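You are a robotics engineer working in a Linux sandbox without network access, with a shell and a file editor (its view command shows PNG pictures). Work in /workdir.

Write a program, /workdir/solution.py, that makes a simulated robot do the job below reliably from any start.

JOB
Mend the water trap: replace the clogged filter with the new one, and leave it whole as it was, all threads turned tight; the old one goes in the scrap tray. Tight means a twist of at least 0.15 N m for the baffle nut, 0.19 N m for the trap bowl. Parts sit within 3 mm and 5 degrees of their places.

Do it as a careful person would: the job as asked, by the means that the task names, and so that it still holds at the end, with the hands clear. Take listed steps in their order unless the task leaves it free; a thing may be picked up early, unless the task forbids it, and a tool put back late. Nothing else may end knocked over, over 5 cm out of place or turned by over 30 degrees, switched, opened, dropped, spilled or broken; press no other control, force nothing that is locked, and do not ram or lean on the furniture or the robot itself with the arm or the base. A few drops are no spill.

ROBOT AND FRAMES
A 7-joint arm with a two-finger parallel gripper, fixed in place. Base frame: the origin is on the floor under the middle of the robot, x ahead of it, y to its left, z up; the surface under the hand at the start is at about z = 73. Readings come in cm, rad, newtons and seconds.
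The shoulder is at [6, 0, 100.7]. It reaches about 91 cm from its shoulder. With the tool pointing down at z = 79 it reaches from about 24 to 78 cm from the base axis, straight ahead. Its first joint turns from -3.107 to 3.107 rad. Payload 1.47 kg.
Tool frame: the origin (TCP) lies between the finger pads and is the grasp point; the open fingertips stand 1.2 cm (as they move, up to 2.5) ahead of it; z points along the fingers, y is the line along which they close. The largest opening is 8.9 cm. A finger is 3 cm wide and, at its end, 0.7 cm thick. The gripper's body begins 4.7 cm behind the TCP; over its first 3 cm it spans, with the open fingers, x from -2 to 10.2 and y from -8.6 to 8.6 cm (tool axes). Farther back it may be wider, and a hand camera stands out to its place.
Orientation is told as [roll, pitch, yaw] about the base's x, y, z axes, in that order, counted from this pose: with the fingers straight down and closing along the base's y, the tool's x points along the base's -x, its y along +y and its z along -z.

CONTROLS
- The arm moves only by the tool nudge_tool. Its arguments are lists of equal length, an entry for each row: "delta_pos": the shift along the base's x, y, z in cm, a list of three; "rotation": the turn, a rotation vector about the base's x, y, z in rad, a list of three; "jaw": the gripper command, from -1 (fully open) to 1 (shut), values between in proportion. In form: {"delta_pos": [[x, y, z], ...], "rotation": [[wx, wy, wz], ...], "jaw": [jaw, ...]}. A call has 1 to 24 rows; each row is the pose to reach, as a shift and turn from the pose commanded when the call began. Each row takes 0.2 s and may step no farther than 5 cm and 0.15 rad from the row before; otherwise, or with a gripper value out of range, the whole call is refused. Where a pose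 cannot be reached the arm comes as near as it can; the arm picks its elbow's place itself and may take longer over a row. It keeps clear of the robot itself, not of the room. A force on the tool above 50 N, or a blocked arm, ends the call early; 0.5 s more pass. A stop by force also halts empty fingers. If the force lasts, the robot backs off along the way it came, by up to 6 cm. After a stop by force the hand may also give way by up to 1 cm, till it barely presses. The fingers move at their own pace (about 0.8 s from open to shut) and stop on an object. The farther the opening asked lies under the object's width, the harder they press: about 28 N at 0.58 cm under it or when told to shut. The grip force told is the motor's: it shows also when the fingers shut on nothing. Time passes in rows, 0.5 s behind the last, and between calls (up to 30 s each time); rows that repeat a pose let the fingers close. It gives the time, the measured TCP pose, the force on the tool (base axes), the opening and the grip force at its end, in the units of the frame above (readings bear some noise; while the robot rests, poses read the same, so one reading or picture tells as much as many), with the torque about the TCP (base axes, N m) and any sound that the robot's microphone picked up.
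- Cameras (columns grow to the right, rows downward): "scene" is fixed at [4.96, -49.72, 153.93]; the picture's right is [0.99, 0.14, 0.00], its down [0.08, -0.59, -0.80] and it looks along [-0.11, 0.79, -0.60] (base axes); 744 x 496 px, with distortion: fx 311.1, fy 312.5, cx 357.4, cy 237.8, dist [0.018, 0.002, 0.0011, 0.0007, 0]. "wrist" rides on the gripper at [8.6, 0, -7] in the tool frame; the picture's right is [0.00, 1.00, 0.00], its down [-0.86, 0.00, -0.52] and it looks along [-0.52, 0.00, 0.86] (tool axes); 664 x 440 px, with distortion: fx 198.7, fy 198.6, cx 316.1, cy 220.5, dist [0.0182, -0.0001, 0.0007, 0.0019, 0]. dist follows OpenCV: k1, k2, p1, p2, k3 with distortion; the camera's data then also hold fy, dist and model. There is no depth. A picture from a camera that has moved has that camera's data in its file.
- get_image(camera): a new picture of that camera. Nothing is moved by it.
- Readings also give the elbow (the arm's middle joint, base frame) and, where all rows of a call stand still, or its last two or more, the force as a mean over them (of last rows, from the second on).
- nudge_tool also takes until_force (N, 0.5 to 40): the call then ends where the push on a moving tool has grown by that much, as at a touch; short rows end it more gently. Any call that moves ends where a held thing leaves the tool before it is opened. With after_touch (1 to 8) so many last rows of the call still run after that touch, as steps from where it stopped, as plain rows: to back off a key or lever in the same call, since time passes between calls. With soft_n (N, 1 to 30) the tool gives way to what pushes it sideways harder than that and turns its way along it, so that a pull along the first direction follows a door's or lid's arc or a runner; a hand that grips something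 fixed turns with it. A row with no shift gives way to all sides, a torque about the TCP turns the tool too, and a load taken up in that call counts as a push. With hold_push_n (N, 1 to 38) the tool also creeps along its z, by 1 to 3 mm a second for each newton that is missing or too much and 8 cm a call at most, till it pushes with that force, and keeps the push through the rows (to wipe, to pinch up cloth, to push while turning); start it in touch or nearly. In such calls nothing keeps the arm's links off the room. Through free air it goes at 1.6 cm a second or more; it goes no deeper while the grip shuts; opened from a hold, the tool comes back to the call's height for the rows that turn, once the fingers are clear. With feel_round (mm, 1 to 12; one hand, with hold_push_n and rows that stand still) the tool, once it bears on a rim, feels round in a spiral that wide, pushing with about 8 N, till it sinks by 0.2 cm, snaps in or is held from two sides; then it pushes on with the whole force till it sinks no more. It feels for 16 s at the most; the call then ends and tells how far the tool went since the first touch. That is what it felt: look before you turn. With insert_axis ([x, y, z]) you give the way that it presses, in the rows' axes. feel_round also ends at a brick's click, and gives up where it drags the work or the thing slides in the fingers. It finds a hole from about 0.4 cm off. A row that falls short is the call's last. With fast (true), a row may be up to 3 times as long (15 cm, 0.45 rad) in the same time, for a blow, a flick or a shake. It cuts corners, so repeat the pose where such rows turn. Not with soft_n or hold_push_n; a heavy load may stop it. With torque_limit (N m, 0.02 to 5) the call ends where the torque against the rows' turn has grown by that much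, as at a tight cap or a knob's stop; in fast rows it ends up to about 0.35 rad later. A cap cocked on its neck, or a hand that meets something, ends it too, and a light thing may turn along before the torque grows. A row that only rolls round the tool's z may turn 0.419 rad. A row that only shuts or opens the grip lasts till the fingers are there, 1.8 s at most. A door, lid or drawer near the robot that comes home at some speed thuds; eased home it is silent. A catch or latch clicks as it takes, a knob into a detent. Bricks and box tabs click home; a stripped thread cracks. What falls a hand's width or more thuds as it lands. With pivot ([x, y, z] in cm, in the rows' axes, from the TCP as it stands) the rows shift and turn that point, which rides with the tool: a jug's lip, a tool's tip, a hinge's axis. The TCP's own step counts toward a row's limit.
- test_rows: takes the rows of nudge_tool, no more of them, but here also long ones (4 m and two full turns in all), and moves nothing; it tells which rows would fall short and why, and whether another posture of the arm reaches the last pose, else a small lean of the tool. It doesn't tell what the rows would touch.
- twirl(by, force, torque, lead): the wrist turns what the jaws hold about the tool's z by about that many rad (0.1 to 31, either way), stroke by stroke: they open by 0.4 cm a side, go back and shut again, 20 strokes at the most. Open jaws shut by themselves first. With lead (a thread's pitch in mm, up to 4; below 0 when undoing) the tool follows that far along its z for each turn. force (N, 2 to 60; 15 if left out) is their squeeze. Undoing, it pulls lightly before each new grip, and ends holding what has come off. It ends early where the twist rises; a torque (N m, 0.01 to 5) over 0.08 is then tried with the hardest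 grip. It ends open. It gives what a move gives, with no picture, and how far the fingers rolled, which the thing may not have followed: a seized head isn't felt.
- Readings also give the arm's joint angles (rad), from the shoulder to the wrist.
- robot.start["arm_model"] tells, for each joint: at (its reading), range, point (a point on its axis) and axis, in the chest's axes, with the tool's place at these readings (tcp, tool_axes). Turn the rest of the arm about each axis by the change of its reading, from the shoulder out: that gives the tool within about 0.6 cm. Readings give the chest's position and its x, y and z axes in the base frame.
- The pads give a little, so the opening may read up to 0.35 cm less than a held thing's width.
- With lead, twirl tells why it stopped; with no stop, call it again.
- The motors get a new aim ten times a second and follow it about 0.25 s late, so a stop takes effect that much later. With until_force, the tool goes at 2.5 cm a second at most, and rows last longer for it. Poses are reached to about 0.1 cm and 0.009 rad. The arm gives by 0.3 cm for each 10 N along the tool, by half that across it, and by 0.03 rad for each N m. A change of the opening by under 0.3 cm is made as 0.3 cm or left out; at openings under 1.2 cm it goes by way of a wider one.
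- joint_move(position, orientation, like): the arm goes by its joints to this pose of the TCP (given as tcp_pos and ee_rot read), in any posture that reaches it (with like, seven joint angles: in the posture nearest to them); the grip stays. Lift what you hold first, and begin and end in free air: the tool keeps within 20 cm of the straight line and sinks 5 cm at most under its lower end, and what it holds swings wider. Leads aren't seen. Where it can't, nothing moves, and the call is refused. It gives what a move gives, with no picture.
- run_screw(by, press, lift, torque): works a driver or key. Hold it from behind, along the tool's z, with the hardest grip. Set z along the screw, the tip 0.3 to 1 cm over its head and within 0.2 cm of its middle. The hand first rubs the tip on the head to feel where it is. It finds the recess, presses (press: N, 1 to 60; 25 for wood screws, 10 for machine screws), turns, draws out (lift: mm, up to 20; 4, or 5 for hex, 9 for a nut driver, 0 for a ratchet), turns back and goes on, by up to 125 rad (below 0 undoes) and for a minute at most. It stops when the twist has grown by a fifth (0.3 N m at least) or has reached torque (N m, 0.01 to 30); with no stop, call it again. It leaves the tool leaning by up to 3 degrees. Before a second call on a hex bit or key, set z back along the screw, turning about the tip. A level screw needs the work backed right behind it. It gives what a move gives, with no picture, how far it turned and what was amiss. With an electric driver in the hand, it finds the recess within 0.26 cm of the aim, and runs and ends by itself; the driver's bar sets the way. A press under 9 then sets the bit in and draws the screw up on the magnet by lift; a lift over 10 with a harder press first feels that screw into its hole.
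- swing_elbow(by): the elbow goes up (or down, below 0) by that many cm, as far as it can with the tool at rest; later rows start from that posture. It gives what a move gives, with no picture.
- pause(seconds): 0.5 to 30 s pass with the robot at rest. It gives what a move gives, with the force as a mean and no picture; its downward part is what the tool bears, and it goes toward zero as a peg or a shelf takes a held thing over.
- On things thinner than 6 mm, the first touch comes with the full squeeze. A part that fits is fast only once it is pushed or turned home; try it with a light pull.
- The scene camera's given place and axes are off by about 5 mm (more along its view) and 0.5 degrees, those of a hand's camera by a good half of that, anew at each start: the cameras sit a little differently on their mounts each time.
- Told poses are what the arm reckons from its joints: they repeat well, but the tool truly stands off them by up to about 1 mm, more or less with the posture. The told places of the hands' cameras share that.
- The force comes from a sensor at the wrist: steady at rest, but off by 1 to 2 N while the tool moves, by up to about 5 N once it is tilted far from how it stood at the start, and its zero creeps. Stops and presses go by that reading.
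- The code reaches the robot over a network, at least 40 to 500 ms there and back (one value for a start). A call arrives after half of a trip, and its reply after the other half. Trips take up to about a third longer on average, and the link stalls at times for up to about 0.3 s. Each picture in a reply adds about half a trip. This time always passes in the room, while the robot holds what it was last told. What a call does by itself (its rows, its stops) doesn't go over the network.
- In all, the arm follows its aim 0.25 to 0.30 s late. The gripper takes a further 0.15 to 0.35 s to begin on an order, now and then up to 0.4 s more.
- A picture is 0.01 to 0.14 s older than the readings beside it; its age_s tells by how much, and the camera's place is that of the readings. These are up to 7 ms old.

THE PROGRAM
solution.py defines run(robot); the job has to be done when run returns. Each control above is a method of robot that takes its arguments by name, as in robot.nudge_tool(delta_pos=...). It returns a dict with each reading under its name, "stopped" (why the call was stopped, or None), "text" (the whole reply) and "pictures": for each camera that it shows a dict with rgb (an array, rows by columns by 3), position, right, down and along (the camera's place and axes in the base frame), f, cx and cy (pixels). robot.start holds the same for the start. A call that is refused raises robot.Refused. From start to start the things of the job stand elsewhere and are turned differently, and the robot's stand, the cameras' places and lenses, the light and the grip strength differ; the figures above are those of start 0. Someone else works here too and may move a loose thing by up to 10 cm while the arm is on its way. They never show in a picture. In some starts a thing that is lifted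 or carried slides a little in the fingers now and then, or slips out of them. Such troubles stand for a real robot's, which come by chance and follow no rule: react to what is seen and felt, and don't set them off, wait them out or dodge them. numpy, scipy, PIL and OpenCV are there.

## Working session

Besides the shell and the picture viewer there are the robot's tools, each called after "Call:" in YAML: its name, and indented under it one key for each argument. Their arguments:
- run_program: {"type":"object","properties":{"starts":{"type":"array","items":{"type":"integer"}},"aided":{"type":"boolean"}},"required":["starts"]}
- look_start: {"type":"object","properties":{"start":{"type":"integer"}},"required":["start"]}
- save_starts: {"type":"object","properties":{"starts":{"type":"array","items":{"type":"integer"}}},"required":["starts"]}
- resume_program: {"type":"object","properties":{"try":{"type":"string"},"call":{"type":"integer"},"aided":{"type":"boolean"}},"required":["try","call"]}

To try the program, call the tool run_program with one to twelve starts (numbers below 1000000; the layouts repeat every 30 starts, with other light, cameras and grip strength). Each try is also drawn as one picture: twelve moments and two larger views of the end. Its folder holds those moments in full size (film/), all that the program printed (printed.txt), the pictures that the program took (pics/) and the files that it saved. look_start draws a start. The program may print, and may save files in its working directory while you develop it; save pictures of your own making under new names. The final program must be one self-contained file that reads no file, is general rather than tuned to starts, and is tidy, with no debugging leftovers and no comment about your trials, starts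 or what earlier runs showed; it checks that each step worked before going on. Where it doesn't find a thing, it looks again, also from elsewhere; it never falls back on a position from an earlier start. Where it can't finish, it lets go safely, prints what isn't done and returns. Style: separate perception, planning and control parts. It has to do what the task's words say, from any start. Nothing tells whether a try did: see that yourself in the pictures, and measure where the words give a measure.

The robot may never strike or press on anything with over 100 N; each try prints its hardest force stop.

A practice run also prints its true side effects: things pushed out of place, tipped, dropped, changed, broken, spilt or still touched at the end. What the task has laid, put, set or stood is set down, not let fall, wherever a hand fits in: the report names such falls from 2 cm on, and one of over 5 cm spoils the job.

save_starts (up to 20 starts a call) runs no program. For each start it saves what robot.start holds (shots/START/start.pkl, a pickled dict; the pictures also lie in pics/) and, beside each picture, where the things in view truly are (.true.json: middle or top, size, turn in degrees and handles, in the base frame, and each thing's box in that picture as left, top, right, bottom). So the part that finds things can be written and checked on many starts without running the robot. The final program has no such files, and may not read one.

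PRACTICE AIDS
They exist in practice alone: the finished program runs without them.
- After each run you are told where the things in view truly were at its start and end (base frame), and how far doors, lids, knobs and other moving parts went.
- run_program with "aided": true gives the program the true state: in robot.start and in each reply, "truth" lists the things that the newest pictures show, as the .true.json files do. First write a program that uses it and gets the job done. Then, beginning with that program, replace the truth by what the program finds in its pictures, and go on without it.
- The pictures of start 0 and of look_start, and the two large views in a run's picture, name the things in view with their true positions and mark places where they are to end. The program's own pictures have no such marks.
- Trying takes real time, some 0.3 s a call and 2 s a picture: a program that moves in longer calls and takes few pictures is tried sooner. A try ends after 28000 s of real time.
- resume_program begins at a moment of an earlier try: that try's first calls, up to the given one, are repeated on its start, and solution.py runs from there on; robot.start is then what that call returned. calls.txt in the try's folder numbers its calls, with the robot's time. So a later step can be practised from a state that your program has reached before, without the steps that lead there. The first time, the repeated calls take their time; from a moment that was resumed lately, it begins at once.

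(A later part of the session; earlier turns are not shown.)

Call:
run_program:
  starts: [0,1,2,4,5,8,9,10,11,18]
  aided: true

```text
start 0: the program ran to its end; ended at 589 s after 392 calls; force stops 0; side effects: none; picture: runs/013_start0/film.png
truly, at the start (base frame, cm): new filter middle [59.4, 29.6, 74.7], turned 138.0 degrees; baffle nut middle [69.0, 25.0, 83.3], turned -90.0 degrees; trap bowl middle [69.0, 25.0, 82.8], turned -90.0 degrees; bowl guard middle [69.0, 25.0, 81.0], turned -90.0 degrees; scrap tray top [55.9, 20.7, 73.4], turned 99.0 degrees; scrap tray middle [55.9, 20.7, 74.1], turned 99.0 degrees
truly, at the end (base frame, cm): new filter middle [69.1, 25.0, 80.9], turned 74.0 degrees; baffle nut middle [69.0, 25.0, 83.3], turned -3.0 degrees; trap bowl middle [69.0, 25.0, 82.8], turned -137.0 degrees; bowl guard middle [69.0, 25.0, 81.0], turned -88.0 degrees; clogged filter middle [56.0, 20.8, 75.1], turned -35.0 degrees; scrap tray top [55.9, 20.7, 73.4], turned 99.0 degrees; scrap tray middle [55.9, 20.7, 74.1], turned 99.0 degrees; water trap leaflet middle [90.9, 15.8, 86.3], turned -91.0 degrees
he tool changed b
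engaged? 330.8 [69.03, 24.97, 85.91] -2.76 F [ 2.56 -2.08 -3.39] M 0.02 2.4 28.0 
stop 31.31 of 32.99 425.8 [69.0, 24.98, 85.48] -1.07 F [-0.7 -0.2  1.3] M -0.2 2.4 27.6 stopped in row 8: the torque grew by the amount as
     [0.19, 0.12, 0.06] 2.4
     [0.23, 0.17, 0.14] 2.4
     [0.19, 0.12, 0.18] 2.4
     [0.3, 0.25, 0.17] 2.4
     [0.45, 0.34, 0.24] 2.44
tight 31.505999999999993 {'name': 'baffle nut', 'centre': [69.0, 25.0, 83.3], 'size': [3.2, 3.2, 1.5], 'yaw': -3.0, 'tilt': 0, 'foot_top_z': [82.6, 84.1]}
picked trap bowl 454.8 [36.09, 29.17, 78.64] -0.22 F [0.07 0.22 0.06] M 0.0 4.72 27.7 
  in hand 454.8 trap bowl [ 0.01  0.03 -0.84] tilt 0 tcp [36.09 29.17 78.64] open 4.72 27.7
{'name': 'trap bowl', 'centre': [69.0, 25.0, 90.4], 'size': [4.8, 4.8, 9.6], 'yaw': -144.0, 'tilt': 0, 'foot_top_z': [85.6, 95.2]}
bowl on 464.7 [68.98, 24.99, 84.29] -0.23 F [0.3 0.3 0.5] M -0.02 4.72 27.7 stopped in row 20: the force on the tool changed b
engaged? 468.5 [69.03, 24.97, 84.2] -2.58 F [ 2.5   1.22 -4.07] M -0.02 4.72 27.1 
stop 18.53 of 18.85 526.5 [69.0, 24.94, 83.68] -2.23 F [ 0.  -0.4  0.1] M -0.2 4.8 27.4 stopped in row 19: the torque grew by the amount a
     [0.21, 0.21, 0.2] 4.8
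     [0.22, 0.21, 0.21] 4.8
     [0.25, 0.23, 0.24] 4.8
     [0.28, 0.28, 0.27] 4.8
     [0.34, 0.31, 0.29] 4.8
tight 18.729999999999993 {'name': 'trap bowl', 'centre': [69.0, 25.0, 82.8], 'size': [4.8, 4.8, 9.6], 'yaw': -137.0, 'tilt': 0, 'foot_top_z': [78.0, 87.6]}
picked bowl guard 555.7 [50.11, 34.58, 79.05] -1.19 F [0.17 0.13 0.27] M 0.0 5.52 27.7 
  in hand 555.7 bowl guard [-0.01  0.   -2.45] tilt 0 tcp [50.11 34.58 79.05] open 5.52 27.7
guard on 567.4 [69.02, 24.99, 83.61] -1.19 F [ 0.2 -0.1  0.9] M -0.01 5.52 27.4 stopped in row 21: the force on the tool changed b
rim 574.8 [69.03, 25.06, 87.04] -1.19 F [0.  0.2 1.1] M 0.0 5.16 0.2 stopped in row 13: the force on the tool changed b
  press 575.8 [69.06, 25.06, 87.02] -1.19 F [-0.4  0.1  4. ] M 0.0 5.16 0.5 
  press 576.8 [69.1, 25.04, 86.96] -1.19 F [-1.9 -0.8  7.7] M 0.0 5.21 2.0 
  press 577.8 [69.18, 25.05, 86.95] -1.19 F [-3.8 -1.2 10.5] M -0.01 5.28 3.0 
  press 578.8 [69.23, 25.07, 86.93] -1.19 F [-5.6 -2.5 14.6] M 0.0 5.33 5.4 
  press 580.0 [69.23, 25.04, 86.91] -1.19 F [-6.5 -2.2 17.9] M -0.01 5.35 6.1 
  press 581.5 [69.28, 25.09, 86.92] -1.2 F [-9.  -4.1 22.7] M 0.0 5.35 8.3 
  ! 582.4 None ['heard: snap']
  press 582.4 [69.3, 25.08, 86.76] -1.2 F [-12.4  -5.3  24.8] M 0.02 5.44 11.4 
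DONE

start 1: the program ran to its end; ended at 693 s after 393 calls; force stops 0; side effects: none; picture: runs/013_start1/film.png
truly, at the start (base frame, cm): new filter middle [59.6, 20.5, 74.7], turned -55.0 degrees; baffle nut middle [69.0, 25.0, 83.3], turned -90.0 degrees; trap bowl middle [69.0, 25.0, 82.8], turned -90.0 degrees; bowl guard middle [69.0, 25.0, 81.0], turned -90.0 degrees; clogged filter middle [69.0, 25.0, 80.9], turned -90.0 degrees; scrap tray top [51.2, 25.0, 73.4], turned -90.0 degrees
truly, at the end (base frame, cm): new filter middle [69.0, 25.0, 80.9], turned -119.0 degrees; baffle nut middle [69.0, 25.0, 83.3], turned 0.0 degrees; trap bowl middle [69.0, 25.0, 82.8], turned -136.0 degrees; bowl guard middle [69.0, 25.0, 81.0], turned -88.0 degrees; clogged filter middle [51.1, 25.0, 75.1], turned -35.0 degrees; scrap tray top [51.2, 25.0, 73.4], turned -90.0 degrees; scrap tray middle [51.2, 25.0, 74.1], turned -90.0 degrees; water trap leaflet middle [87.7, -5.6, 86.3], turned -92.0 degrees
foot_top_z': [84.6, 86.1]}
nut on 395.5 [69.01, 25.03, 85.95] -0.39 F [0.8 0.1 0. ] M 0.0 2.4 28.0 stopped in row 12: the force on the tool changed b
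engaged? 399.5 [68.97, 25.03, 85.91] -2.74 F [-0.82  1.44 -5.37] M -0.02 2.4 27.3 
stop 31.31 of 32.99 506.2 [69.01, 25.02, 85.46] -1.06 F [ 1.   1.5 -0.3] M -0.18 2.4 28.3 stopped in row 8: the torque grew by the amount as
     [0.17, 0.04, 0.09] 2.4
     [0.27, 0.11, 0.1] 2.4
     [0.25, 0.18, 0.09] 2.4
     [0.36, 0.3, 0.19] 2.4
tight 31.473999999999997 {'name': 'baffle nut', 'centre': [69.0, 25.0, 83.3], 'size': [3.2, 3.2, 1.5], 'yaw': 0.0, 'tilt': 0, 'foot_top_z': [82.6, 84.1]}
picked trap bowl 538.8 [36.22, 29.09, 78.56] -0.23 F [0.25 0.23 0.13] M 0.0 4.72 27.6 
  in hand 538.8 trap bowl [-0.02  0.01 -0.76] tilt 0 tcp [36.22 29.09 78.56] open 4.72 27.6
{'name': 'trap bowl', 'centre': [69.0, 25.0, 90.5], 'size': [4.8, 4.8, 9.6], 'yaw': -143.0, 'tilt': 0, 'foot_top_z': [85.7, 95.3]}
bowl on 554.2 [69.0, 25.03, 84.22] -0.22 F [0.  0.4 0.6] M 0.02 4.67 26.3 stopped in row 20: the force on the tool changed b
engaged? 558.0 [68.98, 25.06, 84.15] -2.57 F [ 2.39  1.11 -5.32] M -0.04 4.67 26.1 
stop 18.54 of 18.85 623.1 [69.0, 25.04, 83.56] -2.26 F [0.8 0.3 0.1] M -0.2 4.81 28.1 stopped in row 19: the torque grew by the amount a
     [0.22, 0.21, 0.21] 4.81
     [0.22, 0.2, 0.21] 4.81
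     [0.26, 0.25, 0.24] 4.81
     [0.3, 0.3, 0.28] 4.81
tight 18.704999999999995 {'name': 'trap bowl', 'centre': [69.0, 25.0, 82.8], 'size': [4.8, 4.8, 9.6], 'yaw': -136.0, 'tilt': 0, 'foot_top_z': [78.0, 87.6]}
picked bowl guard 655.6 [50.04, 34.79, 79.0] -1.2 F [0.69 0.04 0.35] M -0.01 5.51 27.8 
  in hand 655.6 bowl guard [ 0.02  0.05 -2.4 ] tilt 0 tcp [50.04 34.79 79.  ] open 5.51 27.8
guard on 669.4 [69.01, 25.06, 83.53] -1.19 F [ 0.4 -0.1  0.3] M 0.0 5.51 27.1 stopped in row 22: the force on the tool changed b
rim 677.3 [69.03, 25.01, 87.01] -1.19 F [ 0.5 -0.2  1.1] M 0.0 5.16 0.4 stopped in row 12: the force on the tool changed b
  press 678.5 [69.08, 25.04, 86.98] -1.19 F [-0.8 -0.8  3.9] M 0.0 5.21 1.0 
  press 679.7 [69.11, 25.05, 86.95] -1.19 F [-2.3 -2.1  7.5] M 0.0 5.24 3.1 
  press 681.0 [69.18, 25.06, 86.93] -1.19 F [-4.4 -2.3 10.5] M -0.01 5.29 4.1 
  press 682.3 [69.22, 25.05, 86.91] -1.19 F [-5.2 -3.  14.3] M 0.0 5.32 5.3 
  press 683.5 [69.32, 25.04, 86.88] -1.19 F [-6.9 -3.8 18.6] M 0.01 5.4 7.4 
  ! 685.3 None ['heard: snap']
  press 685.3 [69.26, 25.02, 86.75] -1.19 F [-10.   -4.7  22. ] M -0.01 5.4 8.9 
DONE

start 2: the program ran to its end; ended at 695 s after 387 calls; force stops 0; side effects: none; picture: runs/013_start2/film.png
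truly, at the start (base frame, cm): new filter middle [53.8, 28.9, 74.7], turned -94.0 degrees; baffle nut middle [64.0, 25.0, 83.3], turned -90.0 degrees; trap bowl middle [64.0, 25.0, 82.8], turned -90.0 degrees; bowl guard middle [64.0, 25.0, 81.0], turned -90.0 degrees; clogged filter middle [64.0, 25.0, 80.9], turned -90.0 degrees; scrap tray top [46.2, 25.0, 73.4], turned -90.0 degrees
truly, at the end (base frame, cm): new filter middle [63.9, 25.0, 80.9], turned -158.0 degrees; baffle nut middle [64.0, 25.0, 83.3], turned -3.0 degrees; trap bowl middle [64.0, 25.0, 82.8], turned -139.0 degrees; bowl guard middle [64.0, 25.0, 81.0], turned -88.0 degrees; clogged filter middle [46.3, 25.1, 75.1], turned -34.0 degrees; scrap tray top [46.2, 25.0, 73.4], turned -90.0 degrees; scrap tray middle [46.2, 25.0, 74.1], turned -90.0 degrees; water trap leaflet middle [77.3, -5.0, 86.3], turned -105.0 degrees
2.73  1.88 -5.58] M -0.01 2.41 27.5 
stop 31.32 of 32.99 497.1 [64.02, 24.95, 85.53] -1.04 F [1.3 1.2 0.2] M -0.2 2.41 28.4 stopped in row 7: the torque grew by the amount as
     [0.16, 0.14, 0.03] 2.41
     [0.22, 0.14, 0.07] 2.41
     [0.28, 0.08, 0.1] 2.41
     [0.23, 0.11, 0.15] 2.41
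     [0.33, 0.12, 0.17] 2.44
     [0.43, 0.33, 0.3] 2.44
tight 31.558999999999994 {'name': 'baffle nut', 'centre': [64.0, 25.0, 83.3], 'size': [3.2, 3.2, 1.5], 'yaw': -3.0, 'tilt': 0, 'foot_top_z': [82.6, 84.1]}
picked trap bowl 534.3 [31.11, 28.16, 78.62] -0.19 F [ 0.02 -0.13  0.12] M -0.02 4.62 27.6 
  in hand 534.3 trap bowl [-0.01  0.04 -0.82] tilt 0 tcp [31.11 28.16 78.62] open 4.62 27.6
{'name': 'trap bowl', 'centre': [63.9, 25.1, 90.6], 'size': [4.8, 4.8, 9.6], 'yaw': -145.0, 'tilt': 1, 'foot_top_z': [85.8, 95.4]}
bowl on 549.9 [64.04, 25.0, 84.21] -0.2 F [0.3 0.  0.5] M -0.02 4.62 27.8 stopped in row 20: the force on the tool changed b
engaged? 553.8 [63.96, 24.96, 84.14] -2.55 F [ 0.01 -1.41 -5.46] M -0.06 4.62 27.4 
stop 18.55 of 18.85 619.8 [63.97, 25.0, 83.62] -2.23 F [-0.3  0.7  0. ] M -0.22 4.81 27.6 stopped in row 19: the torque grew by the amount a
     [0.19, 0.18, 0.18] 4.81
     [0.21, 0.19, 0.19] 4.81
     [0.25, 0.23, 0.24] 4.81
     [0.28, 0.27, 0.26] 4.81
     [0.31, 0.3, 0.3] 4.81
tight 18.747999999999994 {'name': 'trap bowl', 'centre': [64.0, 25.0, 82.8], 'size': [4.8, 4.8, 9.6], 'yaw': -139.0, 'tilt': 0, 'foot_top_z': [78.0, 87.6]}
picked bowl guard 653.6 [44.7, 34.19, 79.06] -1.16 F [0.11 0.02 0.06] M -0.01 5.55 27.2 
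  in hand 653.6 bowl guard [-0.   -0.01 -2.46] tilt 0 tcp [44.7  34.19 79.06] open 5.55 27.2
guard on 667.6 [64.01, 25.08, 83.6] -1.16 F [ 0.2 -0.1  0.5] M -0.01 5.55 27.8 stopped in row 22: the force on the tool changed b
rim 675.6 [64.01, 25.02, 86.98] -1.16 F [ 0.1 -0.1  0.6] M -0.01 5.07 0.3 stopped in row 12: the force on the tool changed b
  press 676.8 [64.05, 25.03, 86.97] -1.16 F [-1.3 -0.6  4.4] M -0.01 5.11 1.7 
  press 678.0 [64.11, 25.07, 86.93] -1.16 F [-3.3 -1.4  9. ] M -0.01 5.22 3.3 
  press 679.9 [64.09, 25.04, 87.02] -1.16 F [-7.7 -3.5 13.5] M 0.04 4.85 6.0 
  press 681.2 [64.14, 25.06, 86.99] -1.16 F [-10.4  -4.7  18.2] M 0.05 4.92 8.2 
  press 682.4 [64.16, 25.08, 86.95] -1.16 F [-12.5  -5.7  22.6] M 0.06 5.0 10.2 
  press 683.6 [64.2, 25.1, 86.91] -1.16 F [-15.   -6.5  26.1] M 0.08 5.11 13.0 
  ! 685.5 None ['heard: snap']
  press 685.5 [64.41, 25.21, 86.73] -1.16 F [-10.4  -4.4  26.2] M -0.04 5.48 10.7 
DONE

start 4: the program ran to its end; ended at 359 s after 195 calls; force stops 0; side effects: none; picture: runs/013_start4/film.png
truly, at the start (base frame, cm): new filter middle [54.5, 24.2, 74.7], turned 123.0 degrees; baffle nut middle [64.0, 25.0, 83.3], turned -90.0 degrees; trap bowl middle [64.0, 25.0, 82.8], turned -90.0 degrees; bowl guard middle [64.0, 25.0, 81.0], turned -90.0 degrees; clogged filter middle [64.0, 25.0, 80.9], turned -90.0 degrees; scrap tray top [45.1, 21.9, 73.4], turned 93.0 degrees
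truly, at the end (base frame, cm): new filter middle [54.7, 23.6, 74.7], turned 111.0 degrees; baffle nut middle [32.0, 43.9, 73.7], turned 1.0 degrees; trap bowl middle [31.0, 28.2, 77.8], turned -143.0 degrees; bowl guard middle [44.9, 34.2, 76.6], turned -89.0 degrees; clogged filter middle [45.0, 21.8, 75.1], turned -34.0 degrees; scrap tray top [45.1, 21.9, 73.4], turned 93.0 degrees; scrap tray middle [45.1, 21.9, 74.1], turned 93.0 degrees; water trap leaflet middle [84.8, 17.5, 86.3], turned -85.0 degrees

  pull 40.9 [64.01, 24.98, 83.41] -1.16 F [ 3.8  2.  -3.7] M -0.01 5.56 27.5 
  pull 42.2 [64.01, 24.97, 83.41] -1.17 F [ 12.3   5.2 -11.2] M 0.01 5.56 27.5 
  pull 43.4 [64.0, 24.97, 83.42] -1.17 F [ 13.1   5.8 -13. ] M -0.04 5.56 27.4 
  ! 44.7 None ['heard: pop']
  pull 44.7 [63.84, 24.89, 84.7] -1.17 F [3.8 1.5 1.9] M -0.05 5.56 27.4 
set bowl guard 57.6 [44.9, 34.18, 79.04] -1.17 F [-0.6 -0.4  0. ] M 0.0 5.56 27.6 stopped in row 9: the force on the tool changed by
grip trap bowl 74.9 [63.98, 25.03, 83.69] -2.54 F [-2.08 -0.01  1.35] M -0.02 4.76 27.7 
  MOVED 145.3 trap bowl [64.0, 25.0, 83.3] -> [64.1, 24.9, 83.7] 137.0 -88.0 0 tcp [64.04 24.96 84.54]
off after 8 145.3 [64.04, 24.96, 84.54] -0.19 F [-0.29 -0.29 -0.82] M 0.0 4.69 27.7 
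  in hand 147.2 trap bowl [ 0.04 -0.03 -0.81] tilt 1 tcp [64.07 25.04 91.51] open 4.69 27.3
set trap bowl 155.9 [31.03, 28.17, 78.66] -1.16 F [-1.  -0.2 -0.3] M 0.0 4.69 27.6 stopped in row 9: the force on the tool changed by
grip baffle nut 177.8 [63.96, 25.05, 85.42] -2.74 F [-0.16 -0.65  0.03] M -0.04 2.42 27.8 
  MOVED 298.4 baffle nut [64.0, 25.0, 83.8] -> [64.0, 25.0, 84.2] -134.0 1.0 0 tcp [63.99 25.   86.33]
off after 14 298.4 [63.99, 25.0, 86.33] -0.39 F [-0.33 -0.22  0.01] M 0.0 2.42 27.7 
  in hand 299.9 baffle nut [-0.03 -0.01 -2.21] tilt 1 tcp [63.94 25.08 90.01] open 2.42 27.8
set baffle nut 308.7 [31.93, 43.86, 75.91] -0.39 F [ 0.  -0.5  1. ] M 0.01 2.42 28.3 stopped in row 9: the force on the tool changed by
  in hand 323.6 clogged filter [-0.09 -0.01 -2.19] tilt 0 tcp [64.05 25.02 89.09] open 2.42 27.9
  in hand 326.8 clogged filter [-0.07  0.01 -2.51] tilt 0 tcp [48.35 18.28 88.91] open 2.42 27.8
set clogged filter 334.0 [45.15, 21.95, 77.57] -0.19 F [-0.2  0.1  0.6] M 0.01 2.42 27.9 stopped in row 8: the force on the tool changed by
picked new filter 351.1 [54.51, 24.23, 76.82] -0.04 F [-0.51 -0.02  0.27] M 0.01 2.55 27.6 
  in hand 351.1 new filter [-0.01 -0.03 -2.12] tilt 0 tcp [54.51 24.23 76.82] open 2.55 27.6
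  ! 353.4 stopped in row 5: the held thing left the tool; the commanded pose is now the measured one []
  in hand 353.4 new filter [  0.25  -0.6  -11.65] tilt 0 tcp [54.45 24.19 86.35] open 0.0 21.2
LOST new filter {'name': 'new filter', 'centre': [54.7, 23.6, 74.7], 'size': [2.6, 2.6, 3.4], 'yaw': 111.0, 'tilt': 0, 'foot_top_z': [73.0, 76.4]}
{'name': 'new filter', 'centre': [54.7, 23.6, 74.7], 'size': [2.6, 2.6, 3.4], 'yaw': 111.0, 'tilt': 0, 'foot_top_z': [73.0, 76.4]}
FAILED new filter

start 5: the program ran to its end; ended at 624 s after 404 calls; force stops 1, the hardest at 52 N; side effects: none; picture: runs/013_start5/film.png
truly, at the start (base frame, cm): new filter middle [59.7, 24.2, 74.7], turned -56.0 degrees; baffle nut middle [69.0, 25.0, 83.3], turned -90.0 degrees; trap bowl middle [69.0, 25.0, 82.8], turned -90.0 degrees; bowl guard middle [69.0, 25.0, 81.0], turned -90.0 degrees; scrap tray top [51.2, 25.0, 73.4], turned -90.0 degrees; scrap tray middle [51.2, 25.0, 74.1], turned -90.0 degrees
truly, at the end (base frame, cm): new filter middle [69.0, 25.0, 80.9], turned -120.0 degrees; baffle nut middle [69.0, 25.0, 83.3], turned -2.0 degrees; trap bowl middle [69.0, 25.0, 82.8], turned -139.0 degrees; bowl guard middle [69.0, 25.0, 81.0], turned -88.0 degrees; clogged filter middle [51.2, 24.9, 75.1], turned -35.0 degrees; scrap tray top [51.2, 25.0, 73.4], turned -90.0 degrees; scrap tray middle [51.2, 25.0, 74.1], turned -90.0 degrees; water trap leaflet middle [84.2, -2.9, 86.3], turned -98.0 degrees
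! 585.3 None ['stops so far: 1, the hardest at 52 N']
  ! 586.4 None ['stops so far: 1, the hardest at 52 N']
  ! 587.4 None ['stops so far: 1, the hardest at 52 N']
  ! 588.5 None ['stops so far: 1, the hardest at 52 N']
  ! 591.1 None ['stops so far: 1, the hardest at 52 N']
picked bowl guard 591.1 [50.13, 34.77, 79.05] -1.19 F [-0.05  0.28 -0.06] M -0.01 5.51 27.4 
  in hand 591.1 bowl guard [-0.    0.06 -2.45] tilt 0 tcp [50.13 34.77 79.05] open 5.51 27.4
  ! 593.9 None ['stops so far: 1, the hardest at 52 N']
  ! 596.0 None ['stops so far: 1, the hardest at 52 N']
  ! 598.2 None ['stops so far: 1, the hardest at 52 N']
  ! 603.1 stopped in row 21: the force on the tool changed by as much as was asked; the commanded pose now lies on the row's line, as far along as the tool got ['stops so far: 1, the hardest at 52 N']
guard on 603.1 [68.98, 25.02, 83.59] -1.19 F [0.2 0.2 0.3] M 0.0 5.51 28.1 stopped in row 21: the force on the tool changed b
  ! 604.7 None ['stops so far: 1, the hardest at 52 N']
  ! 606.0 None ['stops so far: 1, the hardest at 52 N']
  ! 607.6 None ['stops so far: 1, the hardest at 52 N']
  ! 610.8 stopped in row 13: the force on the tool changed by as much as was asked; the commanded pose now lies on the row's line, as far along as the tool got ['stops so far: 1, the hardest at 52 N']
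rim 610.8 [69.03, 24.97, 86.97] -1.19 F [-0.2  0.2  1. ] M -0.01 5.15 0.7 stopped in row 13: the force on the tool changed b
  ! 611.9 None ['stops so far: 1, the hardest at 52 N']
  press 611.9 [69.1, 25.01, 86.95] -1.19 F [-1.6 -0.6  4.3] M -0.01 5.18 1.3 
  ! 612.9 None ['stops so far: 1, the hardest at 52 N']
  press 612.9 [69.11, 25.01, 86.92] -1.19 F [-2.4 -0.9  7.6] M 0.0 5.26 2.5 
  ! 614.0 None ['stops so far: 1, the hardest at 52 N']
  press 614.0 [69.15, 25.04, 86.9] -1.19 F [-3.7 -1.8 10.3] M 0.0 5.29 3.7 
  ! 615.0 None ['stops so far: 1, the hardest at 52 N']
  press 615.0 [69.22, 25.01, 86.86] -1.19 F [-6.  -2.4 14.1] M -0.01 5.36 5.5 
  ! 616.1 None ['stops so far: 1, the hardest at 52 N']
  press 616.1 [69.27, 25.02, 86.84] -1.19 F [-7.2 -3.3 18.2] M 0.01 5.4 7.0 
  ! 617.7 None ['heard: snap', 'stops so far: 1, the hardest at 52 N']
  press 617.7 [69.24, 25.02, 86.74] -1.19 F [-10.8  -3.9  21.8] M 0.01 5.4 9.8 
  ! 618.8 None ['stops so far: 1, the hardest at 52 N']
  ! 621.3 None ['stops so far: 1, the hardest at 52 N']
  ! 622.6 None ['stops so far: 1, the hardest at 52 N']
  ! 624.4 None ['stops so far: 1, the hardest at 52 N']
DONE

start 8: the program ran to its end; ended at 601 s after 385 calls; force stops 0; side effects: none; picture: runs/013_start8/film.png
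truly, at the start (base frame, cm): new filter middle [55.8, 25.8, 74.7], turned 95.0 degrees; baffle nut middle [64.0, 25.0, 83.3], turned -90.0 degrees; trap bowl middle [64.0, 25.0, 82.8], turned -90.0 degrees; bowl guard middle [64.0, 25.0, 81.0], turned -90.0 degrees; clogged filter middle [64.0, 25.0, 80.9], turned -90.0 degrees; scrap tray top [46.6, 21.4, 73.4], turned -167.0 degrees; scrap tray middle [46.6, 21.4, 74.1], turned -167.0 degrees
truly, at the end (base frame, cm): new filter middle [64.0, 25.0, 80.9], turned 32.0 degrees; baffle nut middle [64.0, 25.0, 83.3], turned -62.0 degrees; trap bowl middle [64.0, 25.0, 82.8], turned -136.0 degrees; bowl guard middle [64.0, 25.0, 81.0], turned -88.0 degrees; clogged filter middle [46.6, 21.5, 75.1], turned -34.0 degrees; scrap tray top [46.6, 21.4, 73.4], turned -167.0 degrees; scrap tray middle [46.6, 21.4, 74.1], turned -167.0 degrees; water trap leaflet middle [81.0, -4.7, 86.3], turned -78.0 degrees
name': 'baffle nut', 'centre': [64.1, 25.0, 85.3], 'size': [3.2, 3.2, 1.5], 'yaw': 0.0, 'tilt': 1, 'foot_top_z': [84.6, 86.1]}
nut on 339.0 [63.94, 24.97, 85.93] -0.39 F [ 0.3  0.1 -2.1] M 0.0 2.4 27.8 stopped in row 12: the force on the tool changed b
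engaged? 342.4 [63.96, 24.96, 85.91] -2.75 F [ 3.    1.49 -7.29] M 0.02 2.4 27.6 
stop 32.37 of 32.99 441.5 [63.91, 24.9, 85.41] -2.09 F [-1.8  0.3  1.5] M -0.13 2.4 28.1 stopped in row 16: the torque grew by the amount a
     [0.25, -0.04, -0.14] 2.4
     [0.26, 0.19, 0.03] 2.4
     [0.18, 0.22, 0.01] 2.4
     [0.42, 0.02, 0.07] 2.4
     [0.45, 0.42, 0.24] 2.4
tight 32.565999999999995 {'name': 'baffle nut', 'centre': [64.0, 25.0, 83.3], 'size': [3.2, 3.2, 1.5], 'yaw': -62.0, 'tilt': 0, 'foot_top_z': [82.6, 84.1]}
picked trap bowl 469.9 [31.2, 28.12, 78.65] -0.19 F [-0.71  0.14  0.46] M -0.01 4.68 27.1 
  in hand 469.9 trap bowl [-0.01  0.08 -0.85] tilt 0 tcp [31.2  28.12 78.65] open 4.68 27.1
{'name': 'trap bowl', 'centre': [64.0, 25.1, 90.4], 'size': [4.8, 4.8, 9.6], 'yaw': -144.0, 'tilt': 0, 'foot_top_z': [85.6, 95.2]}
bowl on 483.0 [63.98, 24.94, 84.27] -0.19 F [-0.6  0.   0.9] M -0.01 4.65 28.1 stopped in row 20: the force on the tool changed b
engaged? 486.5 [63.91, 24.93, 84.18] -2.55 F [-2.74 -0.24 -4.39] M -0.05 4.65 27.2 
stop 18.55 of 18.85 547.8 [63.91, 24.92, 83.65] -2.24 F [-1.4 -0.7  0.6] M -0.21 4.8 27.5 stopped in row 19: the torque grew by the amount a
     [0.21, 0.21, 0.2] 4.8
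     [0.23, 0.23, 0.22] 4.8
     [0.27, 0.26, 0.26] 4.8
     [0.28, 0.3, 0.28] 4.8
tight 18.706999999999997 {'name': 'trap bowl', 'centre': [64.0, 25.0, 82.8], 'size': [4.8, 4.8, 9.6], 'yaw': -136.0, 'tilt': 0, 'foot_top_z': [78.0, 87.6]}
picked bowl guard 571.9 [44.9, 34.19, 79.01] -1.17 F [-0.54  0.07  0.61] M -0.01 5.55 27.3 
  in hand 571.9 bowl guard [ 0.03  0.09 -2.41] tilt 0 tcp [44.9  34.19 79.01] open 5.55 27.3
guard on 583.9 [63.99, 24.97, 83.55] -1.17 F [-0.6 -0.2  1.1] M -0.01 5.55 27.8 stopped in row 22: the force on the tool changed b
rim 591.3 [63.97, 25.0, 86.97] -1.17 F [-0.6  0.1  0.9] M -0.01 5.07 0.4 stopped in row 12: the force on the tool changed b
  press 592.3 [64.01, 25.01, 86.95] -1.17 F [-1.9 -0.6  4.9] M -0.01 5.13 1.1 
  press 593.3 [64.11, 25.04, 86.89] -1.17 F [-4.1 -1.2  9.3] M -0.02 5.19 3.5 
  press 594.4 [64.13, 25.03, 86.87] -1.17 F [-4.8 -1.6 12.2] M -0.01 5.19 4.7 
  ! 595.4 None ['heard: snap']
  press 595.4 [64.18, 25.03, 86.78] -1.17 F [-8.1 -2.8 15.3] M -0.03 5.31 6.5 
DONE

start 9: the program ran to its end; ended at 194 s after 112 calls; force stops 0; side effects: none; picture: runs/013_start9/film.png
truly, at the start (base frame, cm): new filter middle [54.6, 33.4, 74.7], turned -152.0 degrees; baffle nut middle [64.0, 30.0, 83.3], turned -90.0 degrees; trap bowl middle [64.0, 30.0, 82.8], turned -90.0 degrees; bowl guard middle [64.0, 30.0, 81.0], turned -90.0 degrees; clogged filter middle [64.0, 30.0, 80.9], turned -90.0 degrees; scrap tray top [46.2, 30.0, 73.4], turned -90.0 degrees
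truly, at the end (base frame, cm): new filter middle [54.6, 33.4, 74.7], turned -152.0 degrees; baffle nut middle [64.0, 30.0, 83.4], turned -179.0 degrees; trap bowl middle [30.8, 30.9, 77.8], turned -143.0 degrees; bowl guard middle [44.1, 37.8, 76.6], turned -89.0 degrees; clogged filter middle [64.0, 30.0, 80.9], turned -90.0 degrees; scrap tray top [46.2, 30.0, 73.4], turned -90.0 degrees; water trap leaflet middle [83.1, 22.2, 86.3], turned -95.0 degrees; scrap tray middle [46.2, 30.0, 74.1], turned -90.0 degrees
rim 29.8 [64.03, 29.99, 86.99] -1.09 F [ 0.1 -0.2  0.6] M 0.0 5.07 0.0 stopped in row 8: the force on the tool changed by
guard 40.4 [64.03, 30.01, 83.39] -1.09 F [2.49 1.08 0.1 ] M 0.0 5.59 27.2 
  in hand 42.0 bowl guard [-0.01 -0.03 -2.39] tilt 0 tcp [64.02 30.01 83.39] open 5.59 28.0
  pull 42.0 [64.02, 30.01, 83.39] -1.09 F [ 7.8  3.8 -3.7] M 0.01 5.59 28.0 
  pull 43.3 [64.02, 30.01, 83.4] -1.09 F [11.   5.4 -7.7] M 0.02 5.59 27.5 
  pull 44.5 [64.02, 30.01, 83.42] -1.09 F [ 18.7   9.8 -14. ] M -0.01 5.59 27.7 
  pull 45.7 [64.01, 30.01, 83.44] -1.09 F [ 20.   11.2 -15.2] M -0.06 5.59 27.4 
  ! 46.9 None ['heard: pop']
  pull 46.9 [63.86, 29.9, 84.89] -1.09 F [8.9 4.3 0. ] M -0.02 5.59 27.6 
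set bowl guard 59.0 [44.17, 37.82, 79.06] -1.09 F [0.3 0.1 0.7] M 0.01 5.59 27.5 stopped in row 8: the force on the tool changed by
grip trap bowl 75.9 [63.94, 30.0, 83.55] -2.48 F [0.4  0.04 0.26] M 0.01 4.76 27.5 
  MOVED 143.4 trap bowl [64.0, 30.0, 83.3] -> [64.0, 29.9, 83.7] 138.0 -87.0 0 tcp [64.12 29.92 84.5 ]
off after 8 143.4 [64.12, 29.92, 84.5] -0.12 F [ 0.16  0.19 -0.42] M 0.01 4.73 27.4 
  in hand 145.2 trap bowl [-0.05 -0.03 -0.78] tilt 0 tcp [64.06 29.92 91.58] open 4.73 27.4
set trap bowl 153.6 [30.91, 30.96, 78.56] -1.09 F [ 0.2 -0.6  0.5] M 0.01 4.73 28.3 stopped in row 9: the force on the tool changed by
grip baffle nut 174.7 [64.0, 30.05, 85.55] -2.75 F [0.36 0.21 0.73] M 0.03 2.39 28.0 
off after 2 186.6 [63.98, 30.08, 85.64] -0.39 F [ 1.76  2.52 -1.98] M -0.02 2.39 27.7 
  ! 188.6 stopped in row 4: the held thing left the tool; the commanded pose is now the measured one []
  in hand 188.6 baffle nut [-0.04 -0.03 -6.87] tilt 0 tcp [64.04 30.   90.27] open 0.0 21.0
LOST baffle nut {'name': 'baffle nut', 'centre': [64.0, 30.0, 83.4], 'size': [3.2, 3.2, 1.5], 'yaw': -179.0, 'tilt': 0, 'foot_top_z': [82.7, 84.2]}
{'name': 'baffle nut', 'centre': [64.0, 30.0, 83.4], 'size': [3.2, 3.2, 1.5], 'yaw': -179.0, 'tilt': 0, 'foot_top_z': [82.7, 84.2]}
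FAILED baffle nut

start 10: the program ran to its end; ended at 650 s after 382 calls; force stops 0; side effects: none; picture: runs/013_start10/film.png
truly, at the start (base frame, cm): new filter middle [54.3, 29.2, 74.7], turned 18.0 degrees; baffle nut middle [64.0, 30.0, 83.3], turned -90.0 degrees; trap bowl middle [64.0, 30.0, 82.8], turned -90.0 degrees; bowl guard middle [64.0, 30.0, 81.0], turned -90.0 degrees; clogged filter middle [64.0, 30.0, 80.9], turned -90.0 degrees; scrap tray top [44.8, 28.4, 73.4], turned -51.0 degrees; scrap tray middle [44.8, 28.4, 74.1], turned -51.0 degrees
truly, at the end (base frame, cm): new filter middle [64.1, 30.0, 80.9], turned -46.0 degrees; baffle nut middle [64.0, 30.0, 83.3], turned -5.0 degrees; trap bowl middle [64.0, 30.0, 82.8], turned -132.0 degrees; bowl guard middle [64.0, 30.0, 81.0], turned -89.0 degrees; clogged filter middle [44.8, 28.3, 75.1], turned -29.0 degrees; scrap tray top [44.8, 28.4, 73.4], turned -51.0 degrees; scrap tray middle [44.8, 28.4, 74.1], turned -51.0 degrees; water trap leaflet middle [83.4, 24.5, 86.3], turned -84.0 degrees
ffle nut [-0.02 -0.12 -2.07] tilt 0 tcp [30.67 46.5  75.87] open 2.45 28.0
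{'name': 'baffle nut', 'centre': [63.9, 30.0, 85.4], 'size': [3.2, 3.2, 1.5], 'yaw': -1.0, 'tilt': 0, 'foot_top_z': [84.7, 86.2]}
nut on 361.8 [64.08, 30.04, 85.99] -0.39 F [1.  0.3 0.7] M -0.02 2.4 28.3 stopped in row 12: the force on the tool changed b
engaged? 365.6 [64.14, 29.99, 85.94] -2.75 F [ 5.71  1.62 -5.  ] M 0.01 2.4 28.0 
stop 31.35 of 32.99 470.3 [64.06, 30.07, 85.47] -1.09 F [-1.   1.2 -0.1] M -0.22 2.4 27.9 stopped in row 8: the torque grew by the amount as
     [0.25, 0.08, 0.05] 2.4
     [0.33, 0.1, 0.21] 2.4
     [0.24, 0.1, 0.17] 2.4
     [0.29, 0.21, 0.04] 2.4
     [0.31, 0.11, 0.25] 2.45
     [0.51, 0.42, 0.1] 2.45
tight 31.589999999999996 {'name': 'baffle nut', 'centre': [64.0, 30.0, 83.3], 'size': [3.2, 3.2, 1.5], 'yaw': -5.0, 'tilt': 0, 'foot_top_z': [82.6, 84.1]}
picked trap bowl 507.7 [30.83, 30.65, 78.7] -0.12 F [-0.57  0.38  0.13] M 0.0 4.64 27.5 
  in hand 507.7 trap bowl [ 0.08 -0.04 -0.9 ] tilt 0 tcp [30.83 30.65 78.7 ] open 4.64 27.5
{'name': 'trap bowl', 'centre': [64.0, 30.0, 90.3], 'size': [4.8, 4.8, 9.6], 'yaw': -140.0, 'tilt': 0, 'foot_top_z': [85.5, 95.2]}
bowl on 522.2 [63.94, 30.03, 84.31] -0.12 F [-0.7  0.6  0.4] M 0.01 4.64 27.6 stopped in row 20: the force on the tool changed b
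engaged? 525.9 [64.23, 30.06, 84.21] -2.49 F [ 7.46  5.59 -7.86] M 0.04 4.64 27.6 
stop 18.56 of 18.85 590.0 [64.15, 30.03, 83.72] -2.15 F [-0.2  0.7  0. ] M -0.14 4.79 27.8 stopped in row 19: the torque grew by the amount a
     [0.21, 0.21, 0.21] 4.79
     [0.22, 0.23, 0.22] 4.79
     [0.26, 0.27, 0.25] 4.79
     [0.3, 0.29, 0.28] 4.79
tight 18.723 {'name': 'trap bowl', 'centre': [64.0, 30.0, 82.8], 'size': [4.8, 4.8, 9.6], 'yaw': -132.0, 'tilt': 0, 'foot_top_z': [78.0, 87.6]}
picked bowl guard 616.9 [44.06, 37.8, 79.05] -1.1 F [-0.78  0.17 -0.14] M 0.01 5.59 27.8 
  in hand 616.9 bowl guard [-0.03 -0.06 -2.45] tilt 0 tcp [44.06 37.8  79.05] open 5.59 27.8
guard on 630.0 [64.05, 30.04, 83.58] -1.1 F [-0.7  0.3  0.1] M 0.0 5.59 27.4 stopped in row 22: the force on the tool changed b
rim 638.0 [63.99, 30.03, 87.03] -1.1 F [-0.8  0.3  0.3] M 0.01 5.12 0.1 stopped in row 13: the force on the tool changed b
  press 639.2 [64.06, 30.08, 87.03] -1.1 F [-1.7  0.1  3.9] M 0.01 5.12 0.1 
  press 640.4 [64.12, 30.09, 87.01] -1.1 F [-2.9 -0.8  7.2] M 0.0 5.17 1.6 
  ! 642.8 None ['heard: snap']
  press 642.8 [64.17, 30.1, 86.97] -1.09 F [-1.4  0.2  8.9] M 0.01 4.85 0.0 
DONE

start 11: the program ran to its end; ended at 643 s after 387 calls; force stops 0; side effects: none; picture: runs/013_start11/film.png
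truly, at the start (base frame, cm): new filter middle [55.0, 21.6, 74.7], turned -73.0 degrees; baffle nut middle [64.0, 20.0, 83.3], turned -90.0 degrees; trap bowl middle [64.0, 20.0, 82.8], turned -90.0 degrees; bowl guard middle [64.0, 20.0, 81.0], turned -90.0 degrees; clogged filter middle [64.0, 20.0, 80.9], turned -90.0 degrees; scrap tray top [46.2, 20.0, 73.4], turned -90.0 degrees; scrap tray middle [46.2, 20.0, 74.1], turned -90.0 degrees
truly, at the end (base frame, cm): new filter middle [63.9, 20.0, 80.9], turned -148.0 degrees; baffle nut middle [64.0, 20.0, 83.3], turned -3.0 degrees; trap bowl middle [64.0, 20.0, 82.8], turned -139.0 degrees; bowl guard middle [64.0, 20.0, 81.0], turned -87.0 degrees; clogged filter middle [46.2, 20.1, 75.1], turned -38.0 degrees; scrap tray top [46.2, 20.0, 73.4], turned -90.0 degrees; scrap tray middle [46.2, 20.0, 74.1], turned -90.0 degrees; water trap leaflet middle [81.6, -10.9, 86.3], turned -96.0 degrees
0.0, 'tilt': 0, 'foot_top_z': [84.7, 86.2]}
nut on 355.4 [64.01, 20.03, 86.0] -0.4 F [0.1 0.1 0.1] M 0.02 2.4 28.4 stopped in row 12: the force on the tool changed b
engaged? 359.1 [63.96, 20.03, 85.97] -2.75 F [ 2.64  1.12 -4.21] M 0.04 2.4 27.8 
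stop 31.35 of 32.99 460.6 [64.02, 19.94, 85.44] -1.06 F [-1.4 -0.4  0. ] M -0.13 2.4 27.8 stopped in row 8: the torque grew by the amount as
     [0.23, 0.11, -0.04] 2.4
     [0.31, 0.12, 0.04] 2.4
     [0.38, 0.12, 0.07] 2.4
     [0.34, 0.19, 0.2] 2.4
     [0.44, 0.14, 0.29] 2.4
tight 31.55099999999999 {'name': 'baffle nut', 'centre': [64.0, 20.0, 83.3], 'size': [3.2, 3.2, 1.5], 'yaw': -3.0, 'tilt': 0, 'foot_top_z': [82.6, 84.1]}
picked trap bowl 494.0 [31.37, 25.6, 78.61] -0.27 F [-0.07  0.15  0.3 ] M 0.0 4.72 27.8 
  in hand 494.0 trap bowl [ 0.03  0.   -0.81] tilt 0 tcp [31.37 25.6  78.61] open 4.72 27.8
{'name': 'trap bowl', 'centre': [64.0, 20.0, 90.5], 'size': [4.8, 4.8, 9.6], 'yaw': -146.0, 'tilt': 0, 'foot_top_z': [85.7, 95.3]}
bowl on 508.4 [63.96, 20.02, 84.23] -0.27 F [0.2 0.1 0.6] M 0.01 4.72 27.2 stopped in row 20: the force on the tool changed b
engaged? 512.1 [63.97, 20.02, 84.15] -2.63 F [ 3.5   0.99 -5.15] M 0.05 4.72 27.9 
stop 18.56 of 18.85 575.5 [63.96, 20.01, 83.64] -2.3 F [-0.6  1.7 -0.1] M -0.16 4.8 27.8 stopped in row 19: the torque grew by the amount a
     [0.22, 0.22, 0.21] 4.8
     [0.25, 0.25, 0.24] 4.8
     [0.26, 0.26, 0.25] 4.8
     [0.29, 0.28, 0.25] 4.8
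     [0.35, 0.31, 0.3] 4.8
tight 18.755999999999997 {'name': 'trap bowl', 'centre': [64.0, 20.0, 82.8], 'size': [4.8, 4.8, 9.6], 'yaw': -139.0, 'tilt': 0, 'foot_top_z': [78.0, 87.6]}
picked bowl guard 609.3 [45.59, 30.53, 79.1] -1.24 F [-0.13  0.29  0.05] M 0.02 5.45 26.7 
  in hand 609.3 bowl guard [ 0.04 -0.01 -2.5 ] tilt 0 tcp [45.59 30.53 79.1 ] open 5.45 26.7
guard on 622.4 [64.01, 20.01, 83.66] -1.24 F [-1.   0.   0.8] M 0.01 5.45 27.0 stopped in row 21: the force on the tool changed b
rim 630.2 [64.02, 20.04, 87.02] -1.24 F [0.  0.4 0.9] M 0.01 5.08 0.1 stopped in row 12: the force on the tool changed b
  press 631.3 [64.07, 20.06, 87.0] -1.24 F [-1.2 -0.2  4.3] M 0.01 5.12 1.0 
  press 632.4 [64.11, 20.07, 86.96] -1.24 F [-3.1 -0.4  8.7] M 0.02 5.16 2.6 
  press 633.6 [64.17, 20.09, 86.95] -1.24 F [-5.  -1.2 11.8] M 0.02 5.24 4.6 
  press 634.7 [64.24, 20.08, 86.91] -1.24 F [-6.8 -1.9 16.7] M 0.01 5.28 6.7 
  ! 636.4 None ['heard: snap']
  press 636.4 [64.25, 20.1, 86.79] -1.24 F [-10.   -2.5  20.1] M 0.0 5.36 8.5 
DONE

start 18: the program ran to its end; ended at 591 s after 387 calls; force stops 0; side effects: none; picture: runs/013_start18/film.png
truly, at the start (base frame, cm): new filter middle [59.3, 30.6, 74.7], turned -4.0 degrees; baffle nut middle [69.0, 30.0, 83.3], turned -90.0 degrees; trap bowl middle [69.0, 30.0, 82.8], turned -90.0 degrees; bowl guard middle [69.0, 30.0, 81.0], turned -90.0 degrees; clogged filter middle [69.0, 30.0, 80.9], turned -90.0 degrees; scrap tray top [51.2, 30.0, 73.4], turned -90.0 degrees; scrap tray middle [51.2, 30.0, 74.1], turned -90.0 degrees
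truly, at the end (base frame, cm): new filter middle [69.0, 29.9, 80.9], turned -69.0 degrees; baffle nut middle [69.0, 30.0, 83.3], turned 0.0 degrees; trap bowl middle [69.0, 30.0, 82.8], turned -135.0 degrees; bowl guard middle [69.0, 30.0, 81.0], turned -90.0 degrees; clogged filter middle [51.3, 30.1, 75.1], turned -33.0 degrees; scrap tray top [51.2, 30.0, 73.4], turned -90.0 degrees; scrap tray middle [51.2, 30.0, 74.1], turned -90.0 degrees; water trap leaflet middle [81.3, 1.1, 86.3], turned -76.0 degrees
.3 0.6] M -0.19 2.39 27.6 stopped in row 8: the torque grew by the amount as
     [0.19, 0.14, 0.1] 2.39
     [0.26, 0.15, 0.06] 2.39
     [0.33, 0.23, 0.12] 2.39
     [0.35, 0.26, 0.2] 2.39
tight 31.510999999999996 {'name': 'baffle nut', 'centre': [69.0, 30.0, 83.3], 'size': [3.2, 3.2, 1.5], 'yaw': 0.0, 'tilt': 0, 'foot_top_z': [82.6, 84.1]}
picked trap bowl 456.3 [35.92, 31.9, 78.62] -0.16 F [ 0.69 -0.08  0.52] M 0.0 4.64 27.5 
  in hand 456.3 trap bowl [-0.04  0.1  -0.82] tilt 0 tcp [35.92 31.9  78.62] open 4.64 27.5
{'name': 'trap bowl', 'centre': [68.9, 30.0, 90.4], 'size': [4.8, 4.8, 9.6], 'yaw': -143.0, 'tilt': 0, 'foot_top_z': [85.6, 95.3]}
bowl on 469.6 [69.02, 29.96, 84.28] -0.15 F [ 3.   1.4 -2.3] M 0.04 4.64 28.1 stopped in row 19: the force on the tool changed b
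engaged? 473.0 [69.01, 29.93, 84.21] -2.51 F [ 3.12 -1.83 -5.18] M 0.04 4.64 27.7 
stop 18.59 of 18.85 531.7 [69.03, 29.96, 83.67] -2.25 F [ 1.7 -0.7  0.6] M -0.22 4.79 27.4 stopped in row 19: the torque grew by the amount a
     [0.24, 0.24, 0.23] 4.79
     [0.23, 0.22, 0.22] 4.79
     [0.29, 0.3, 0.27] 4.79
tight 18.705 {'name': 'trap bowl', 'centre': [69.0, 30.0, 82.8], 'size': [4.8, 4.8, 9.6], 'yaw': -135.0, 'tilt': 0, 'foot_top_z': [78.0, 87.6]}
picked bowl guard 555.2 [49.54, 38.47, 79.0] -1.12 F [ 0.62 -0.04  0.53] M 0.0 5.55 27.4 
  in hand 555.2 bowl guard [-0.04 -0.02 -2.4 ] tilt 0 tcp [49.54 38.47 79.  ] open 5.55 27.4
guard on 567.0 [68.99, 30.0, 83.54] -1.13 F [ 0.9 -0.2  0.8] M -0.01 5.55 27.4 stopped in row 21: the force on the tool changed b
rim 574.2 [69.0, 30.04, 86.99] -1.13 F [ 0.7 -0.1  0.8] M 0.0 5.09 0.1 stopped in row 12: the force on the tool changed b
  press 575.2 [69.03, 30.05, 86.98] -1.13 F [ 0.2 -0.2  3.8] M 0.0 5.13 0.9 
  press 576.3 [69.07, 30.08, 86.94] -1.13 F [-0.5 -0.6  7.2] M 0.01 5.17 2.7 
  press 577.3 [69.09, 30.09, 86.93] -1.13 F [-2.7 -2.  10.7] M 0.0 5.21 3.3 
  press 578.3 [69.11, 30.09, 86.93] -1.13 F [-3.8 -2.3 13.8] M -0.01 5.28 5.0 
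  press 579.3 [69.14, 30.09, 86.91] -1.13 F [-5.  -2.7 17.3] M -0.01 5.32 5.5 
  press 580.3 [69.19, 30.13, 86.91] -1.13 F [-6.4 -3.5 20.8] M 0.0 5.36 7.5 
  press 581.8 [69.22, 30.15, 86.87] -1.13 F [-7.3 -3.9 24.4] M -0.01 5.4 8.7 
  press 582.8 [69.27, 30.18, 86.83] -1.13 F [-8.6 -5.3 27.1] M -0.01 5.47 10.2 
  press 583.9 [69.29, 30.19, 86.81] -1.13 F [-9.8 -5.9 30.5] M -0.01 5.51 12.0 
  ! 584.9 None ['heard: snap']
  press 584.9 [69.25, 30.15, 86.71] -1.13 F [-11.1  -6.6  33.4] M -0.01 5.55 13.3 
DONE
```

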